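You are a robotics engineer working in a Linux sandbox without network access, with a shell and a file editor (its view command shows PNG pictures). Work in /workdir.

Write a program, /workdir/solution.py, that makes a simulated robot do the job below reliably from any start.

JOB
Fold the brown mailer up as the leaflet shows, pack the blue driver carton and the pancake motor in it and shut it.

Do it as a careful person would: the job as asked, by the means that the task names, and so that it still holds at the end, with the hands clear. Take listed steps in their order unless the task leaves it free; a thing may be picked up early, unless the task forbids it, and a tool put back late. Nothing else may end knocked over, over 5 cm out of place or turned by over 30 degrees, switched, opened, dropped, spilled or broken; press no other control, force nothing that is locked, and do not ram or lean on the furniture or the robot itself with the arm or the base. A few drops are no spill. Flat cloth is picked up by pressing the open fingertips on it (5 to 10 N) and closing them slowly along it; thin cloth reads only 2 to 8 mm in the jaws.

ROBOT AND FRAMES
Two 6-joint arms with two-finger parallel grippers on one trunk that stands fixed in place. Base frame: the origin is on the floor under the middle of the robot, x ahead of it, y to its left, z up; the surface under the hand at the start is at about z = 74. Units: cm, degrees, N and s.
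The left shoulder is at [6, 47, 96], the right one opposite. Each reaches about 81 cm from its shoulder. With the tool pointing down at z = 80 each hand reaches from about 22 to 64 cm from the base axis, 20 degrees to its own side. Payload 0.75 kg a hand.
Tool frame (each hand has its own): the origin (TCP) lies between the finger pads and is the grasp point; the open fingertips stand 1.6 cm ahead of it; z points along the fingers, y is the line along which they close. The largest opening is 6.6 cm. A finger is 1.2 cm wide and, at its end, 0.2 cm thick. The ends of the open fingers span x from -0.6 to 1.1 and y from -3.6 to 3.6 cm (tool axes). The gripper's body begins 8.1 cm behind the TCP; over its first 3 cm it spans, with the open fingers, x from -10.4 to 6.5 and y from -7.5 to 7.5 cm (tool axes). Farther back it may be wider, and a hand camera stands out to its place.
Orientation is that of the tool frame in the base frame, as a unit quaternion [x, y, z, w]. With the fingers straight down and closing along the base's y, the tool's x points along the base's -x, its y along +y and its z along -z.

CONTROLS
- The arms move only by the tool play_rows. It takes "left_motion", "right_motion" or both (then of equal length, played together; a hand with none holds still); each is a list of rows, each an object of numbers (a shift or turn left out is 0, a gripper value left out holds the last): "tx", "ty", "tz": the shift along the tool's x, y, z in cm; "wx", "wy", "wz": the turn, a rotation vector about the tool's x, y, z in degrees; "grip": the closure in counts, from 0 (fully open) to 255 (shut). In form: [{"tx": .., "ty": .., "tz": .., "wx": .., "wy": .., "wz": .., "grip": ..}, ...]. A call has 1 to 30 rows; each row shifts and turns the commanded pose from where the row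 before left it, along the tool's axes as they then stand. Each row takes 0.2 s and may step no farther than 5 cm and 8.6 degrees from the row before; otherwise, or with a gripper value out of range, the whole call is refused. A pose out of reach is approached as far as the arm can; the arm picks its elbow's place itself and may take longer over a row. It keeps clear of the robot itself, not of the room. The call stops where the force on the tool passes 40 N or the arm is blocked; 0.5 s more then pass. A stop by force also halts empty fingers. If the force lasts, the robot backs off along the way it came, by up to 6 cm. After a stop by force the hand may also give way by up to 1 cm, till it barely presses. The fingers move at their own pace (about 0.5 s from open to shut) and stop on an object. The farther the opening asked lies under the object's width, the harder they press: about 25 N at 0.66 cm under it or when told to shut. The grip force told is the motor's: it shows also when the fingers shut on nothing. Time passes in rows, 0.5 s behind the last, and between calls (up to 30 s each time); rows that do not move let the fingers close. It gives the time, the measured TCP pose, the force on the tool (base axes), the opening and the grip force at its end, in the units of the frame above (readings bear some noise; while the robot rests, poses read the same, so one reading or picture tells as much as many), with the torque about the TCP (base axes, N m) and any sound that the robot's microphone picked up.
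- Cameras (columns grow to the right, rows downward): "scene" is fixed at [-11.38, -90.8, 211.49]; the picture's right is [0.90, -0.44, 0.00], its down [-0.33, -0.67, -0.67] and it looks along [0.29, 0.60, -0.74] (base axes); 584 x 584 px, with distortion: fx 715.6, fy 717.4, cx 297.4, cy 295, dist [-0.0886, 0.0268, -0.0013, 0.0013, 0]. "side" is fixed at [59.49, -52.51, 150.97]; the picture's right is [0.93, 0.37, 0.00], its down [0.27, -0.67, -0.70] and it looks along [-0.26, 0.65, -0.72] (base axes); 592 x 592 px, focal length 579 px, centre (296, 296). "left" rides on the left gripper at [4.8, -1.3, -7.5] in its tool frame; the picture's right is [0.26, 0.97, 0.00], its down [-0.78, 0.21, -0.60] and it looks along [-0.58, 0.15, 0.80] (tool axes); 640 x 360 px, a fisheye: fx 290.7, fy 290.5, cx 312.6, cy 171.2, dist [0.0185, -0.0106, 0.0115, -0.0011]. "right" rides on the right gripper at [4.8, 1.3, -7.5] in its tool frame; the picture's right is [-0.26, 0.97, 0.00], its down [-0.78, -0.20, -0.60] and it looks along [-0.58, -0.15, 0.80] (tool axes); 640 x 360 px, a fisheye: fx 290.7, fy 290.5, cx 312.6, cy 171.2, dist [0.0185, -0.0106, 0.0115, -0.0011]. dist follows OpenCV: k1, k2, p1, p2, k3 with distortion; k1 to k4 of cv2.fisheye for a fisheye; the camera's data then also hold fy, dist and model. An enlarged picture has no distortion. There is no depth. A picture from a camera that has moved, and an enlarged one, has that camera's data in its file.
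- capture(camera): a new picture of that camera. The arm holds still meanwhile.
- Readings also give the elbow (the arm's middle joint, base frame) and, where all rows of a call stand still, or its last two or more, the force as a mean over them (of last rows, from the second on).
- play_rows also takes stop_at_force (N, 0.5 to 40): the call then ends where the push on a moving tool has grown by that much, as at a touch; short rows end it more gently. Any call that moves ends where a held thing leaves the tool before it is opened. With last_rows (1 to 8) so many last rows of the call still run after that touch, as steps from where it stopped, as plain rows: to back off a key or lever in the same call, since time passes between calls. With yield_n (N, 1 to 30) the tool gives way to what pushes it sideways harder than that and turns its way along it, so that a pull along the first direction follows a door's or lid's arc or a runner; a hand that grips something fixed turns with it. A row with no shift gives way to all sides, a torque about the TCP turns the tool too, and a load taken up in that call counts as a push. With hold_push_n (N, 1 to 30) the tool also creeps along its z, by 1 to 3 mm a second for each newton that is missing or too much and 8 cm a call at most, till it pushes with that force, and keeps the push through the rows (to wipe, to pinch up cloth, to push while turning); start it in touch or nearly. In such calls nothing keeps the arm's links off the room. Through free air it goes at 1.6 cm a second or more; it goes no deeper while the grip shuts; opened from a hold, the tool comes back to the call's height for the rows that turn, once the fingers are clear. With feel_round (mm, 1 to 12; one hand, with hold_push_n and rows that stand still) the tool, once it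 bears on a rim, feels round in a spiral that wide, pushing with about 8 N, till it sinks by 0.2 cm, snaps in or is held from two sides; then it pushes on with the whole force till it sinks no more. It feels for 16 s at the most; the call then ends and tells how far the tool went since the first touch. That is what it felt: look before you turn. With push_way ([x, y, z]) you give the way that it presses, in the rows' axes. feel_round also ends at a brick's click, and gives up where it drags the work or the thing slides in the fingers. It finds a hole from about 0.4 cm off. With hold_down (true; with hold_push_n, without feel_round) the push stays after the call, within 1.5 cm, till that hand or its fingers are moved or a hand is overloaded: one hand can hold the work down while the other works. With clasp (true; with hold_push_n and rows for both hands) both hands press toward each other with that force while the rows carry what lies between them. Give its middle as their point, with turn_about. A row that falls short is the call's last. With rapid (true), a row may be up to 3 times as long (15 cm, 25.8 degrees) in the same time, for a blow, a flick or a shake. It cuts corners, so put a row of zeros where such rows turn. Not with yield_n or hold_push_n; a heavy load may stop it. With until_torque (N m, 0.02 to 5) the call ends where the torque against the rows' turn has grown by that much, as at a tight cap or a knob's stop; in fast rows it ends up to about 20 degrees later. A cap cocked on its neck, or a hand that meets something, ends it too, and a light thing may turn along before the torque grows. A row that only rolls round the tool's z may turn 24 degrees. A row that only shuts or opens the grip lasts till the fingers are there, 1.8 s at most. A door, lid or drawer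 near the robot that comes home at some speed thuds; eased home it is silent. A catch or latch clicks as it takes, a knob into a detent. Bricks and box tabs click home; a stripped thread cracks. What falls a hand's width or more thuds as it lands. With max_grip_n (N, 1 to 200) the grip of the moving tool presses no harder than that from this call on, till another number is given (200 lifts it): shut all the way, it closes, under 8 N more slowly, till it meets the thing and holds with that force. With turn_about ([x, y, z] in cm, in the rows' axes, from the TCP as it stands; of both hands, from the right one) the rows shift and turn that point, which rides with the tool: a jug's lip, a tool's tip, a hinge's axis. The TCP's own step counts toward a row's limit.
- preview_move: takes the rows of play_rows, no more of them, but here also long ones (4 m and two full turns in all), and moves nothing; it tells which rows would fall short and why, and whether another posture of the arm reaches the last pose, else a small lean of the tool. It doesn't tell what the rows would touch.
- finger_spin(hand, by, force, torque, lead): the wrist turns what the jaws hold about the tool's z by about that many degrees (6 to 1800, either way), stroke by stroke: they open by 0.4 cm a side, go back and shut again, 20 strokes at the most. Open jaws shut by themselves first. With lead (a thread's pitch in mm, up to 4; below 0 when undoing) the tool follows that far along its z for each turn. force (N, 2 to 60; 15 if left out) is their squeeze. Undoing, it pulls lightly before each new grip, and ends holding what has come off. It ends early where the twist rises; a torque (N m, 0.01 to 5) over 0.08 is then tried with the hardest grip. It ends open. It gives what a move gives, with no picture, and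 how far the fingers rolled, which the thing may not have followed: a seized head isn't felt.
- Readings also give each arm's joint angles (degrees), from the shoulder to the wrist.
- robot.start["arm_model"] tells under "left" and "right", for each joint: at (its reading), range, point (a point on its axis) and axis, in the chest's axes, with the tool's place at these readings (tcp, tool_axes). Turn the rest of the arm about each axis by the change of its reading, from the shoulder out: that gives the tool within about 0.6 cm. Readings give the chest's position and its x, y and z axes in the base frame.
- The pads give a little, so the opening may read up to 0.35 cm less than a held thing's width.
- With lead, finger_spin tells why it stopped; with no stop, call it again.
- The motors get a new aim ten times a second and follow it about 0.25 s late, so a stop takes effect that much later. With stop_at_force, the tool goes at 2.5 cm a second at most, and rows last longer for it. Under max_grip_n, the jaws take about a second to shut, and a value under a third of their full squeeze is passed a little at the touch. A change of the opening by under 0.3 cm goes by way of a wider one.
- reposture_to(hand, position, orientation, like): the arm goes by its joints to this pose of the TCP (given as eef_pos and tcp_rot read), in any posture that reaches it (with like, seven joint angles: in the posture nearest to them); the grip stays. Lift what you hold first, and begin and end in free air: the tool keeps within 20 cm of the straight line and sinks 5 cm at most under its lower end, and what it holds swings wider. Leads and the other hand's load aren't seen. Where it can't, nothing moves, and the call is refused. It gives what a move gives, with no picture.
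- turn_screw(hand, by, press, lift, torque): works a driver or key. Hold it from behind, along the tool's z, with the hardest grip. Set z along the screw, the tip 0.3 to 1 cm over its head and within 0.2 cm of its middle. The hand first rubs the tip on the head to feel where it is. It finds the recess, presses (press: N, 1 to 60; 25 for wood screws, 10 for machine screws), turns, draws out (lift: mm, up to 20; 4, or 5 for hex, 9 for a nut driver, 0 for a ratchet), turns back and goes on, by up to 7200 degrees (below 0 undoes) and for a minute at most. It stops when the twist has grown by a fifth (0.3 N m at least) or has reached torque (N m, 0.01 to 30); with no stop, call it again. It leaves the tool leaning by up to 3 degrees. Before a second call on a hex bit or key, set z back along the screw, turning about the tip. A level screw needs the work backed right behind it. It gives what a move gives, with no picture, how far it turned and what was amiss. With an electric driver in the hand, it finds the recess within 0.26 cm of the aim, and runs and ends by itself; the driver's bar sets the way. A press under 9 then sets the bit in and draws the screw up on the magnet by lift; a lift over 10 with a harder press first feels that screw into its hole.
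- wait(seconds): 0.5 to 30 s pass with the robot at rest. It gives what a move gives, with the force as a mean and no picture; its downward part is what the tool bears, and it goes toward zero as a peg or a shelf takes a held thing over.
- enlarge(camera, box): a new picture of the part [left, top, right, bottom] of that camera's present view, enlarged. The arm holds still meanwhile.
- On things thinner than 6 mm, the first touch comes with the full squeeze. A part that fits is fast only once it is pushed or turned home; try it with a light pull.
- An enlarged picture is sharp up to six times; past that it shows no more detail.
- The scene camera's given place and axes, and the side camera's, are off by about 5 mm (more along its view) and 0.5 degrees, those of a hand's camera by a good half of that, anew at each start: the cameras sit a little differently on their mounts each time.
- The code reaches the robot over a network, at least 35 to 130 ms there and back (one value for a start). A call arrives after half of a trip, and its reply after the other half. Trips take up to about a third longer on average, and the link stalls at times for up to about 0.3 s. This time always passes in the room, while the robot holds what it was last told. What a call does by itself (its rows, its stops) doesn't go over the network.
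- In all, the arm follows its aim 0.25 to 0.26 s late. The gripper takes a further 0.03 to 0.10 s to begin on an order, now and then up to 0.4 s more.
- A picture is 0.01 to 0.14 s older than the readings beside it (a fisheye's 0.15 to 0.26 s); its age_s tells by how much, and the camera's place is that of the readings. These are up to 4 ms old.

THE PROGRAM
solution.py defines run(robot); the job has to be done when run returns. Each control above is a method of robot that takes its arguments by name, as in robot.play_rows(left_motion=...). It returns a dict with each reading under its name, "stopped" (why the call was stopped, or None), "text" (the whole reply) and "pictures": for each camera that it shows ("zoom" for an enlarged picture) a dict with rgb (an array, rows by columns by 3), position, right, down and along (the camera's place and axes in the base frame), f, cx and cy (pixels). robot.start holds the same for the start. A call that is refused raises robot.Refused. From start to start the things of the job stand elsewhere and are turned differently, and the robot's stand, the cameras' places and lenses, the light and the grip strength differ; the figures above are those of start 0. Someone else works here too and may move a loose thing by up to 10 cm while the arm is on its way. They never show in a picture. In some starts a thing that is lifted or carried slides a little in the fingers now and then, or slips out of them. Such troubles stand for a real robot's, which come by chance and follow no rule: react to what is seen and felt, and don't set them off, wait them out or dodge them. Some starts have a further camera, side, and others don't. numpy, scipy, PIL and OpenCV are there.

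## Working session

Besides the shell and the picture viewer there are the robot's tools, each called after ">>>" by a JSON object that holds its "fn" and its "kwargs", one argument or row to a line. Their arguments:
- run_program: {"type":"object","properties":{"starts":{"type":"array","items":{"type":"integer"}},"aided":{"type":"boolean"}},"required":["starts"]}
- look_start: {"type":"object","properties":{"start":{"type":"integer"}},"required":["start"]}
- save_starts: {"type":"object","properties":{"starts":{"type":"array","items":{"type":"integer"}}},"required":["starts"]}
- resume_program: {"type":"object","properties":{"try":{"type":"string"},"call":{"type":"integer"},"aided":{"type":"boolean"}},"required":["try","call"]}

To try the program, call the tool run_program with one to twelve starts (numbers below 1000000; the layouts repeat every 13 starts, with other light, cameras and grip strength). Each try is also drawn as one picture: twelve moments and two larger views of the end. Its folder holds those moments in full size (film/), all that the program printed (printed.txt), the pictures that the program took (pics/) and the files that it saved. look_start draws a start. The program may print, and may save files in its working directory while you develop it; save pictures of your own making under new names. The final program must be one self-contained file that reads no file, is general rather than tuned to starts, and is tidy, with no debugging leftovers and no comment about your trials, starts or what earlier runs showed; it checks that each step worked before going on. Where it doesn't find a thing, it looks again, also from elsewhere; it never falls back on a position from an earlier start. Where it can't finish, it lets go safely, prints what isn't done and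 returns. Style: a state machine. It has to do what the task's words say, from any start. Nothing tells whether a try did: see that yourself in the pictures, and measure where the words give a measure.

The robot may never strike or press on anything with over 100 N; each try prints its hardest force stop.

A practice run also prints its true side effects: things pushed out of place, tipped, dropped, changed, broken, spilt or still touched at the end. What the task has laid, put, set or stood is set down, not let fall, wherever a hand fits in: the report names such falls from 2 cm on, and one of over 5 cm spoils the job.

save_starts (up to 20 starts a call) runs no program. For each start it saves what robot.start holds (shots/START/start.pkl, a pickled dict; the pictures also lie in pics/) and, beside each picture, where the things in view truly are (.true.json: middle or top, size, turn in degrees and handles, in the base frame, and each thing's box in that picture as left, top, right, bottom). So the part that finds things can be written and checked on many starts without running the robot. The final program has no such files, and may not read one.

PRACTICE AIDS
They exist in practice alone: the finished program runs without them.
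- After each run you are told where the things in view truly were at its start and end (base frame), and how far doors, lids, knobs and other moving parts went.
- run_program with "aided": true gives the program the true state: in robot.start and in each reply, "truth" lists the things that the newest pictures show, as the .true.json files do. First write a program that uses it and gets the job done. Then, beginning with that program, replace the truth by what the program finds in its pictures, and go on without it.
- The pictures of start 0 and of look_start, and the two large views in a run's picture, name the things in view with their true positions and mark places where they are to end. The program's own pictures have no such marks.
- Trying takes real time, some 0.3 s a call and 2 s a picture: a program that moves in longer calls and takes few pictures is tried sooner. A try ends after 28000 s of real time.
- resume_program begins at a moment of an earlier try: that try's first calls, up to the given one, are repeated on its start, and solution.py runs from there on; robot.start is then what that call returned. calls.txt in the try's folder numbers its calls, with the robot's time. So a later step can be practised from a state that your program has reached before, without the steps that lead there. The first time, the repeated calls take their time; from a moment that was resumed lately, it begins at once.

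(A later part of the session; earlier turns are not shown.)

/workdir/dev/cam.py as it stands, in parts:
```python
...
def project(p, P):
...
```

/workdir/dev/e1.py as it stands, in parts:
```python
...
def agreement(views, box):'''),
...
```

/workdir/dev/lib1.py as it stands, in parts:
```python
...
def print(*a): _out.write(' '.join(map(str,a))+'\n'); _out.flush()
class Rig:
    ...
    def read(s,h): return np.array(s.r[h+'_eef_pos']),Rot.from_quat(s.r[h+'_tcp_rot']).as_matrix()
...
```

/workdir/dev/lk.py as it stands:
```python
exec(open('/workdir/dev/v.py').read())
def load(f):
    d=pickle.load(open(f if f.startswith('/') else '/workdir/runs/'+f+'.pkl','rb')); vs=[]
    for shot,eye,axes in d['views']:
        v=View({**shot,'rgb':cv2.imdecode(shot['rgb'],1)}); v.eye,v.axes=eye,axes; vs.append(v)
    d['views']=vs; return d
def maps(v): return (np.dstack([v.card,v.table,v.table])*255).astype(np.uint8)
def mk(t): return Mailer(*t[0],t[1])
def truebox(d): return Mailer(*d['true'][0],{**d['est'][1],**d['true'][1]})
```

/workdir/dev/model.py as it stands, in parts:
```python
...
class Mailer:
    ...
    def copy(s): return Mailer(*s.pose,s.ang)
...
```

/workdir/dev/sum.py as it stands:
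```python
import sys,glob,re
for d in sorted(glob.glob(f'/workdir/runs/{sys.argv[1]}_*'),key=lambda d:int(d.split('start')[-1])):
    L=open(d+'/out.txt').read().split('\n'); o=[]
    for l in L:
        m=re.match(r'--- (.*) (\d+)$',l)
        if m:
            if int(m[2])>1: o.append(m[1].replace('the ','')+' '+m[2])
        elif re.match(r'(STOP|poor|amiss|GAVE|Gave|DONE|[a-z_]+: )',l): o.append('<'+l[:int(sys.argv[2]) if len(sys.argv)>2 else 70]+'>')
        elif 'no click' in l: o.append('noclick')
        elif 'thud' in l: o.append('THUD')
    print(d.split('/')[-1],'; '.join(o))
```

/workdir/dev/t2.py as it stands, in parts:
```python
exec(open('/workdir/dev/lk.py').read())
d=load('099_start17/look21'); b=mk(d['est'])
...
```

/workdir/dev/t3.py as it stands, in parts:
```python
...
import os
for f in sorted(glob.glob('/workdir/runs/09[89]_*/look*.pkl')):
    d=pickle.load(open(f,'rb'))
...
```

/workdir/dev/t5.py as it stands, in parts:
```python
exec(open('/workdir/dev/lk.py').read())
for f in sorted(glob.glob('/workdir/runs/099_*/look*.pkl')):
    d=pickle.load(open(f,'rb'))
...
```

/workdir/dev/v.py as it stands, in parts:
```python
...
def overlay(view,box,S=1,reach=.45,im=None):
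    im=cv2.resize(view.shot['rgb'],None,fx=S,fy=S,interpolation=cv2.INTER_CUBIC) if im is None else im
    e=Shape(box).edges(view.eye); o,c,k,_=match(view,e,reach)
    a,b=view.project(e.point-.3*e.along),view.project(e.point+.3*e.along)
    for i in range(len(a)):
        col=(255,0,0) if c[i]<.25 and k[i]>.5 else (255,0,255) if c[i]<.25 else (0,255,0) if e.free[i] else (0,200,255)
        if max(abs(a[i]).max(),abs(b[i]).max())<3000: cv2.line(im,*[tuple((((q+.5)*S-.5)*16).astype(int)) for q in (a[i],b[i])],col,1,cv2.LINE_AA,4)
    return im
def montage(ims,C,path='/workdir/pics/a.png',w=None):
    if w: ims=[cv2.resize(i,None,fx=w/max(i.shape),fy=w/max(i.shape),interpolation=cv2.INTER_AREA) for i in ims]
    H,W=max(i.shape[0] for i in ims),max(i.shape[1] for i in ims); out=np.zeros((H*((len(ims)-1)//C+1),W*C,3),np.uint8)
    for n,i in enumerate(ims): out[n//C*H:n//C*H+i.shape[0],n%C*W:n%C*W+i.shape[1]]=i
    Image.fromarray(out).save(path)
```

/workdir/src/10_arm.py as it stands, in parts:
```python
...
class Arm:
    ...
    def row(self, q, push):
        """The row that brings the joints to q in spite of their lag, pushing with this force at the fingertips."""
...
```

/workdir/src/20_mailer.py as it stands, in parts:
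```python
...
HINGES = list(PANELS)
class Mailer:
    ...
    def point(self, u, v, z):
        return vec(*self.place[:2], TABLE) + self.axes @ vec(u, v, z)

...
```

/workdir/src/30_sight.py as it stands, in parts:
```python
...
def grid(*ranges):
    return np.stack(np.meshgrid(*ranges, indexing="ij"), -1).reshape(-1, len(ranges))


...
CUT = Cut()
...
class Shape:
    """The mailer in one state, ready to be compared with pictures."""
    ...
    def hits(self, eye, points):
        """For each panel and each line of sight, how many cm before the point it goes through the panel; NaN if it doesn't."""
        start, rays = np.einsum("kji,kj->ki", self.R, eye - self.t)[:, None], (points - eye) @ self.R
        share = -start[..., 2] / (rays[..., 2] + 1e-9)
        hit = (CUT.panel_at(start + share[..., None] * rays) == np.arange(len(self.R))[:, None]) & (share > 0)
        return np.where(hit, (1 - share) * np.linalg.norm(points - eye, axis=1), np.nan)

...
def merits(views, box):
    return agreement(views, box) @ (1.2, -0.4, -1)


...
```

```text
truly, at the end (base frame, cm): brown mailer middle [32.8, 3.0, 74.1], turned -90.0 degrees; blue driver carton middle [32.5, 6.3, 75.2], turned -179.0 degrees; brown mailer inside top [33.2, 3.0, 74.3], turned -90.0 degrees; pancake motor middle [32.1, -0.3, 75.2], turned 96.0 degrees; brown mailer right wall top middle [32.8, -6.5, 80.4], turned to 91.2 degrees (shut 90.0, open 0.0); brown mailer left wall top middle [32.8, 12.6, 80.4], turned to 92.0 degrees (shut 90.0, open 0.0); brown mailer right front ear middle [29.5, -6.5, 77.2], turned to 89.5 degrees (shut 90.0, open 0.0); brown mailer right lid wing middle [32.9, -5.6, 77.9], turned to 90.9 degrees (shut 90.0, open 0.0); brown mailer left front ear middle [29.5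, 12.6, 77.2], turned to 89.5 degrees (shut 90.0, open 0.0); brown mailer left lid wing middle [32.9, 11.6, 77.9], turned to 94.0 degrees (shut 90.0, open 0.0); brown mailer right outer wall middle [32.8, -6.8, 77.3], turned to 89.6 degrees (shut 90.0, open 0.0); brown mailer left outer wall middle [32.8, 12.9, 77.3], turned to 89.6 degrees (shut 90.0, open 0.0); brown mailer right inner wall middle [32.8, -6.1, 77.3], turned to 88.2 degrees (shut 90.0, open 0.0); brown mailer left inner wall middle [32.8, 12.2, 77.3], turned to 87.3 degrees (shut 90.0, open 0.0); brown mailer lid middle [32.8, 3.0, 80.2], turned to 91.1 degrees (shut 90.0, open 0.0); brown mailer right back ear middle [36.0, -6.5, 77.1], turned to 89.5 degrees (shut 90.0, open 0.0)
truly, parts that move: brown mailer left back ear turns from 90 (shut) to 0 (open) degrees: 0 at the start, -23.2 to 152.7 on the way, 89.5 at the end; brown mailer left outer wall turns from 90 (shut) to 0 (open) degrees: -0 at the start, -0 to 90.5 on the way, 89.6 at the end; brown mailer left wall top turns from 90 (shut) to 0 (open) degrees: 0 at the start, -0.3 to 94 on the way, 92 at the end; brown mailer left lid wing turns from 90 (shut) to 0 (open) degrees: 0 at the start, 0 to 160.3 on the way, 94 at the end; brown mailer left inner wall turns from 90 (shut) to 0 (open) degrees: 0 at the start, 0 to 125.5 on the way, 87.3 at the end; brown mailer right front ear turns from 90 (shut) to 0 (open) degrees: -0 at the start, -29.6 to 156.7 on the way, 89.5 at the end; brown mailer right wall top turns from 90 (shut) to 0 (open) degrees: 0 at the start, -0.2 to 92.4 on the way, 91.2 at the end; brown mailer right outer wall turns from 90 (shut) to 0 (open) degrees: -0 at the start, -0.1 to 91.5 on the way, 89.6 at the end

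start 32: the program ran to its end; ended at 1084 s after 411 calls; force stops 0; side effects: none; picture: runs/101_start32/film.png
truly, at the start (base frame, cm): brown mailer middle [31.0, 6.8, 74.1], turned -86.0 degrees; blue driver carton middle [45.3, 41.7, 74.9], turned -26.0 degrees; brown mailer inside top [31.4, 6.8, 74.3], turned -86.0 degrees; pancake motor middle [29.5, -22.6, 74.9], turned -91.0 degrees; brown mailer right front ear middle [23.0, -6.0, 74.1], turned to -0.0 degrees (shut 90.0, open 0.0); brown mailer right outer wall middle [32.0, -6.2, 74.1], turned to -0.0 degrees (shut 90.0, open 0.0); brown mailer left inner wall middle [29.5, 26.6, 74.1], turned to 0.0 degrees (shut 90.0, open 0.0); brown mailer right wall top middle [32.3, -9.7, 74.1], turned to 0.0 degrees (shut 90.0, open 0.0); brown mailer left back ear middle [39.0, 19.5, 74.1], turned to 0.0 degrees (shut 90.0, open 0.0); brown mailer right inner wall middle [32.5, -13.1, 74.1], turned to 0.0 degrees (shut 90.0, open 0.0); brown mailer left lid wing middle [48.1, 19.1, 74.1], turned to 0.0 degrees (shut 90.0, open 0.0); brown mailer left wall top middle [29.8, 23.2, 74.1], turned to 0.0 degrees (shut 90.0, open 0.0); brown mailer front wall middle [22.0, 6.1, 74.1], turned to 0.0 degrees (shut 90.0, open 0.0); brown mailer right back ear middle [40.8, -4.6, 74.1], turned to 0.0 degrees (shut 90.0, open 0.0); brown mailer left outer wall middle [30.0, 19.7, 74.1], turned to -0.0 degrees (shut 90.0, open 0.0); brown mailer back wall middle [40.0, 7.5, 74.1], turned to -0.0 degrees (shut 90.0, open 0.0)
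truly, at the end (base frame, cm): brown mailer middle [32.3, 2.5, 74.1], turned -91.0 degrees; blue driver carton middle [31.8, 5.7, 75.2], turned 179.0 degrees; brown mailer inside top [32.7, 2.5, 74.3], turned -91.0 degrees; pancake motor middle [32.2, -0.8, 75.2], turned 88.0 degrees; brown mailer left wall top middle [32.4, 12.0, 80.5], turned to 88.2 degrees (shut 90.0, open 0.0); brown mailer right wall top middle [32.2, -7.1, 80.5], turned to 87.2 degrees (shut 90.0, open 0.0); brown mailer left front ear middle [28.9, 12.0, 77.4], turned to 89.5 degrees (shut 90.0, open 0.0); brown mailer right front ear middle [28.6, -7.0, 77.4], turned to 89.5 degrees (shut 90.0, open 0.0); brown mailer left lid wing middle [32.5, 11.0, 77.9], turned to 94.4 degrees (shut 90.0, open 0.0); brown mailer left outer wall middle [32.4, 12.3, 77.3], turned to 89.6 degrees (shut 90.0, open 0.0); brown mailer right lid wing middle [32.3, -6.1, 77.9], turned to 94.2 degrees (shut 90.0, open 0.0); brown mailer left inner wall middle [32.4, 11.6, 77.4], turned to 91.1 degrees (shut 90.0, open 0.0); brown mailer right outer wall middle [32.2, -7.4, 77.3], turned to 89.6 degrees (shut 90.0, open 0.0); brown mailer right inner wall middle [32.2, -6.7, 77.4], turned to 92.2 degrees (shut 90.0, open 0.0); brown mailer lid middle [32.3, 2.5, 80.2], turned to 91.1 degrees (shut 90.0, open 0.0); brown mailer left back ear middle [35.6, 11.9, 77.1], turned to 89.5 degrees (shut 90.0, open 0.0)
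truly, parts that move: brown mailer right front ear turns from 90 (shut) to 0 (open) degrees: -0 at the start, -33.8 to 155 on the way, 89.5 at the end; brown mailer right outer wall turns from 90 (shut) to 0 (open) degrees: -0 at the start, -0.1 to 91.8 on the way, 89.6 at the end; brown mailer left inner wall turns from 90 (shut) to 0 (open) degrees: 0 at the start, 0 to 123.5 on the way, 91.1 at the end; brown mailer right wall top turns from 90 (shut) to 0 (open) degrees: 0 at the start, -0.2 to 87.7 on the way, 87.2 at the end; brown mailer left back ear turns from 90 (shut) to 0 (open) degrees: 0 at the start, -18.8 to 153.6 on the way, 89.5 at the end; brown mailer right inner wall turns from 90 (shut) to 0 (open) degrees: 0 at the start, 0 to 122.8 on the way, 92.2 at the end; brown mailer left lid wing turns from 90 (shut) to 0 (open) degrees: 0 at the start, 0 to 161.4 on the way, 94.4 at the end; brown mailer left wall top turns from 90 (shut) to 0 (open) degrees: 0 at the start, -0.3 to 90 on the way, 88.2 at the end

start 33: the program ran to its end; ended at 1115 s after 406 calls; force stops 0; side effects: none; picture: runs/101_start33/film.png
truly, at the start (base frame, cm): brown mailer middle [30.1, 9.2, 74.1], turned -80.0 degrees; blue driver carton middle [46.9, 43.0, 74.9], turned -20.0 degrees; brown mailer inside top [30.5, 9.3, 74.3], turned -80.0 degrees; pancake motor middle [35.3, -25.2, 74.9], turned -84.0 degrees; brown mailer left back ear middle [36.7, 22.7, 74.1], turned to 0.0 degrees (shut 90.0, open 0.0); brown mailer left lid wing middle [45.8, 23.3, 74.1], turned to 0.0 degrees (shut 90.0, open 0.0); brown mailer right wall top middle [33.0, -7.0, 74.1], turned to 0.0 degrees (shut 90.0, open 0.0); brown mailer right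 inner wall middle [33.7, -10.4, 74.1], turned to 0.0 degrees (shut 90.0, open 0.0); brown mailer right outer wall middle [32.4, -3.6, 74.1], turned to -0.0 degrees (shut 90.0, open 0.0); brown mailer left inner wall middle [26.5, 28.8, 74.1], turned to 0.0 degrees (shut 90.0, open 0.0); brown mailer right back ear middle [41.0, -1.1, 74.1], turned to 0.0 degrees (shut 90.0, open 0.0); brown mailer left wall top middle [27.2, 25.4, 74.1], turned to 0.0 degrees (shut 90.0, open 0.0); brown mailer left outer wall middle [27.8, 22.0, 74.1], turned to -0.0 degrees (shut 90.0, open 0.0); brown mailer right front ear middle [23.5, -4.3, 74.1], turned to -0.0 degrees (shut 90.0, open 0.0); brown mailer back wall middle [39.0, 10.8, 74.1], turned to -0.0 degrees (shut 90.0, open 0.0); brown mailer lid middle [47.8, 12.4, 74.1], turned to -0.0 degrees (shut 90.0, open 0.0)
truly, at the end (base frame, cm): brown mailer middle [32.8, 2.5, 74.1], turned -91.0 degrees; blue driver carton middle [32.5, 6.0, 75.2], turned 179.0 degrees; brown mailer inside top [33.2, 2.5, 74.3], turned -91.0 degrees; pancake motor middle [32.9, -1.0, 75.2], turned 96.0 degrees; brown mailer right wall top middle [32.7, -7.0, 80.4], turned to 91.8 degrees (shut 90.0, open 0.0); brown mailer left wall top middle [33.0, 12.0, 80.4], turned to 92.2 degrees (shut 90.0, open 0.0); brown mailer right front ear middle [29.2, -6.9, 77.3], turned to 89.5 degrees (shut 90.0, open 0.0); brown mailer right lid wing middle [32.7, -6.1, 77.9], turned to 91.7 degrees (shut 90.0, open 0.0); brown mailer left lid wing middle [33.0, 11.0, 77.9], turned to 95.1 degrees (shut 90.0, open 0.0); brown mailer right outer wall middle [32.6, -7.3, 77.3], turned to 89.6 degrees (shut 90.0, open 0.0); brown mailer left outer wall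 middle [33.0, 12.4, 77.3], turned to 89.6 degrees (shut 90.0, open 0.0); brown mailer right inner wall middle [32.7, -6.6, 77.3], turned to 87.5 degrees (shut 90.0, open 0.0); brown mailer left inner wall middle [33.0, 11.7, 77.3], turned to 87.1 degrees (shut 90.0, open 0.0); brown mailer right back ear middle [35.9, -7.1, 77.1], turned to 89.5 degrees (shut 90.0, open 0.0); brown mailer lid middle [32.9, 2.5, 80.2], turned to 91.2 degrees (shut 90.0, open 0.0); brown mailer left back ear middle [36.2, 12.0, 77.1], turned to 89.5 degrees (shut 90.0, open 0.0)
truly, parts that move: brown mailer left back ear turns from 90 (shut) to 0 (open) degrees: 0 at the start, -27.4 to 151.9 on the way, 89.5 at the end; brown mailer left lid wing turns from 90 (shut) to 0 (open) degrees: 0 at the start, 0 to 162.9 on the way, 95.1 at the end; brown mailer right wall top turns from 90 (shut) to 0 (open) degrees: 0 at the start, -0.3 to 94.1 on the way, 91.8 at the end; brown mailer right inner wall turns from 90 (shut) to 0 (open) degrees: 0 at the start, 0 to 125.8 on the way, 87.5 at the end; brown mailer right outer wall turns from 90 (shut) to 0 (open) degrees: -0 at the start, -0.1 to 90.5 on the way, 89.6 at the end; brown mailer left inner wall turns from 90 (shut) to 0 (open) degrees: 0 at the start, 0 to 125.7 on the way, 87.1 at the end; brown mailer right back ear turns from 90 (shut) to 0 (open) degrees: 0 at the start, -27.4 to 154.1 on the way, 89.5 at the end; brown mailer left wall top turns from 90 (shut) to 0 (open) degrees: 0 at the start, -0.4 to 94.9 on the way, 92.2 at the end

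start 34: the program ran to its end; ended at 1062 s after 402 calls; force stops 0; side effects: none; picture: runs/101_start34/film.png
truly, at the start (base frame, cm): brown mailer middle [36.7, 10.2, 74.1], turned -70.0 degrees; blue driver carton middle [34.6, 44.5, 74.9], turned 2.0 degrees; brown mailer inside top [37.1, 10.4, 74.3], turned -70.0 degrees; pancake motor middle [28.2, -18.1, 74.9], turned -72.0 degrees; brown mailer right front ear middle [32.5, -4.2, 74.1], turned to -0.0 degrees (shut 90.0, open 0.0); brown mailer right outer wall middle [41.2, -2.0, 74.1], turned to 0.0 degrees (shut 90.0, open 0.0); brown mailer right wall top middle [42.4, -5.2, 74.2], turned to -0.0 degrees (shut 90.0, open 0.0); brown mailer front wall middle [28.2, 7.1, 74.1], turned to 0.0 degrees (shut 90.0, open 0.0); brown mailer right inner wall middle [43.6, -8.4, 74.2], turned to 0.0 degrees (shut 90.0, open 0.0); brown mailer right back ear middle [49.3, 2.0, 74.2], turned to 0.0 degrees (shut 90.0, open 0.0); brown mailer back wall middle [45.2, 13.4, 74.1], turned to -0.0 degrees (shut 90.0, open 0.0); brown mailer left front ear middle [24.1, 18.5, 74.1], turned to -0.0 degrees (shut 90.0, open 0.0); brown mailer left wall top middle [31.0, 25.7, 74.1], turned to -0.0 degrees (shut 90.0, open 0.0); brown mailer left inner wall middle [29.8, 28.9, 74.1], turned to 0.0 degrees (shut 90.0, open 0.0); brown mailer left back ear middle [40.9, 24.7, 74.1], turned to 0.0 degrees (shut 90.0, open 0.0); brown mailer left outer wall middle [32.2, 22.4, 74.1], turned to -0.0 degrees (shut 90.0, open 0.0)
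truly, at the end (base frame, cm): brown mailer middle [32.8, 2.3, 74.1], turned -93.0 degrees; blue driver carton middle [32.2, 5.9, 75.2], turned 176.0 degrees; brown mailer inside top [33.2, 2.3, 74.3], turned -93.0 degrees; brown mailer left wall top middle [33.2, 11.8, 80.4], turned to 91.3 degrees (shut 90.0, open 0.0); brown mailer right wall top middle [32.3, -7.2, 80.5], turned to 90.1 degrees (shut 90.0, open 0.0); brown mailer left front ear middle [29.7, 12.0, 77.4], turned to 89.5 degrees (shut 90.0, open 0.0); brown mailer right front ear middle [28.8, -7.1, 77.4], turned to 89.5 degrees (shut 90.0, open 0.0); brown mailer left lid wing middle [33.3, 10.8, 77.9], turned to 93.7 degrees (shut 90.0, open 0.0); brown mailer right lid wing middle [32.4, -6.3, 77.9], turned to 92.6 degrees (shut 90.0, open 0.0); brown mailer left outer wall middle [33.3, 12.1, 77.3], turned to 89.6 degrees (shut 90.0, open 0.0); brown mailer right outer wall middle [32.3, -7.6, 77.3], turned to 89.6 degrees (shut 90.0, open 0.0); brown mailer left inner wall middle [33.2, 11.4, 77.3], turned to 88.0 degrees (shut 90.0, open 0.0); brown mailer right inner wall middle [32.3, -6.9, 77.3], turned to 89.2 degrees (shut 90.0, open 0.0); brown mailer left back ear middle [36.5, 11.6, 77.1], turned to 89.5 degrees (shut 90.0, open 0.0); brown mailer lid middle [32.8, 2.3, 80.2], turned to 91.1 degrees (shut 90.0, open 0.0); brown mailer right back ear middle [35.5, -7.4, 77.1], turned to 89.5 degrees (shut 90.0, open 0.0)
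truly, parts that move: brown mailer right front ear turns from 90 (shut) to 0 (open) degrees: -0 at the start, -34.9 to 157.6 on the way, 89.5 at the end; brown mailer right outer wall turns from 90 (shut) to 0 (open) degrees: 0 at the start, -0.1 to 91 on the way, 89.6 at the end; brown mailer right wall top turns from 90 (shut) to 0 (open) degrees: -0 at the start, -0.2 to 92.5 on the way, 90.1 at the end; brown mailer front wall turns from 90 (shut) to 0 (open) degrees: 0 at the start, 0 to 148.7 on the way, 85 at the end; brown mailer right inner wall turns from 90 (shut) to 0 (open) degrees: 0 at the start, 0 to 124.1 on the way, 89.2 at the end; brown mailer right back ear turns from 90 (shut) to 0 (open) degrees: 0 at the start, -23.5 to 153.1 on the way, 89.5 at the end; brown mailer back wall turns from 90 (shut) to 0 (open) degrees: -0 at the start, -0 to 146.4 on the way, 91.2 at the end; brown mailer left front ear turns from 90 (shut) to 0 (open) degrees: -0 at the start, -34.9 to 148.9 on the way, 89.5 at the end

start 35: the program ran to its end; ended at 1126 s after 423 calls; force stops 0; side effects: none; picture: runs/101_start35/film.png
truly, at the start (base frame, cm): brown mailer middle [32.9, 8.7, 74.1], turned -107.0 degrees; blue driver carton middle [37.6, 45.6, 74.9], turned 7.0 degrees; brown mailer inside top [33.2, 8.6, 74.3], turned -107.0 degrees; pancake motor middle [47.2, -21.2, 74.9], turned -110.0 degrees; brown mailer left inner wall middle [38.9, 27.7, 74.1], turned to 0.0 degrees (shut 90.0, open 0.0); brown mailer left wall top middle [37.8, 24.5, 74.1], turned to 0.0 degrees (shut 90.0, open 0.0); brown mailer left outer wall middle [36.8, 21.1, 74.1], turned to -0.0 degrees (shut 90.0, open 0.0); brown mailer right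 back ear middle [37.7, -5.5, 74.1], turned to 0.0 degrees (shut 90.0, open 0.0); brown mailer right outer wall middle [29.0, -3.7, 74.1], turned to -0.0 degrees (shut 90.0, open 0.0); brown mailer left front ear middle [28.0, 23.0, 74.1], turned to -0.0 degrees (shut 90.0, open 0.0); brown mailer left back ear middle [45.0, 17.6, 74.1], turned to 0.0 degrees (shut 90.0, open 0.0); brown mailer right wall top middle [27.9, -7.0, 74.1], turned to 0.0 degrees (shut 90.0, open 0.0); brown mailer back wall middle [41.5, 6.0, 74.1], turned to -0.0 degrees (shut 90.0, open 0.0); brown mailer right inner wall middle [26.9, -10.3, 74.1], turned to 0.0 degrees (shut 90.0, open 0.0); brown mailer right lid wing middle [46.7, -7.2, 74.1], turned to 0.0 degrees (shut 90.0, open 0.0); brown mailer right front ear middle [20.7, -0.1, 74.1], turned to -0.0 degrees (shut 90.0, open 0.0)
truly, at the end (base frame, cm): brown mailer middle [33.0, 2.4, 74.1], turned -91.0 degrees; blue driver carton middle [32.7, 5.6, 75.2], turned -180.0 degrees; brown mailer inside top [33.4, 2.4, 74.3], turned -91.0 degrees; pancake motor middle [32.4, -1.3, 75.2], turned 70.0 degrees; brown mailer left wall top middle [33.1, 11.9, 80.5], turned to 89.9 degrees (shut 90.0, open 0.0); brown mailer right wall top middle [32.9, -7.1, 80.5], turned to 88.9 degrees (shut 90.0, open 0.0); brown mailer left front ear middle [29.5, 12.0, 77.4], turned to 89.5 degrees (shut 90.0, open 0.0); brown mailer right front ear middle [29.3, -7.1, 77.4], turned to 89.5 degrees (shut 90.0, open 0.0); brown mailer left lid wing middle [33.1, 11.0, 77.9], turned to 93.8 degrees (shut 90.0, open 0.0); brown mailer right lid wing middle [33.0, -6.2, 77.9], turned to 92.7 degrees (shut 90.0, open 0.0); brown mailer left outer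 wall middle [33.1, 12.3, 77.3], turned to 89.6 degrees (shut 90.0, open 0.0); brown mailer right outer wall middle [32.9, -7.4, 77.3], turned to 89.6 degrees (shut 90.0, open 0.0); brown mailer left inner wall middle [33.1, 11.6, 77.4], turned to 89.5 degrees (shut 90.0, open 0.0); brown mailer right inner wall middle [32.9, -6.7, 77.4], turned to 90.4 degrees (shut 90.0, open 0.0); brown mailer lid middle [33.0, 2.4, 80.2], turned to 91.1 degrees (shut 90.0, open 0.0); brown mailer left back ear middle [36.3, 11.9, 77.1], turned to 89.5 degrees (shut 90.0, open 0.0)
truly, parts that move: brown mailer left inner wall turns from 90 (shut) to 0 (open) degrees: 0 at the start, 0 to 123.9 on the way, 89.5 at the end; brown mailer left wall top turns from 90 (shut) to 0 (open) degrees: 0 at the start, -0.3 to 91.8 on the way, 89.9 at the end; brown mailer left outer wall turns from 90 (shut) to 0 (open) degrees: -0 at the start, -0 to 91.5 on the way, 89.6 at the end; brown mailer right back ear turns from 90 (shut) to 0 (open) degrees: 0 at the start, -22 to 152.7 on the way, 89.5 at the end; brown mailer right outer wall turns from 90 (shut) to 0 (open) degrees: -0 at the start, -0.1 to 91.3 on the way, 89.6 at the end; brown mailer left front ear turns from 90 (shut) to 0 (open) degrees: -0 at the start, -27.3 to 149.4 on the way, 89.5 at the end; brown mailer left back ear turns from 90 (shut) to 0 (open) degrees: 0 at the start, -22 to 152.4 on the way, 89.5 at the end; brown mailer right wall top turns from 90 (shut) to 0 (open) degrees: 0 at the start, -0.3 to 91.1 on the way, 88.9 at the end
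```

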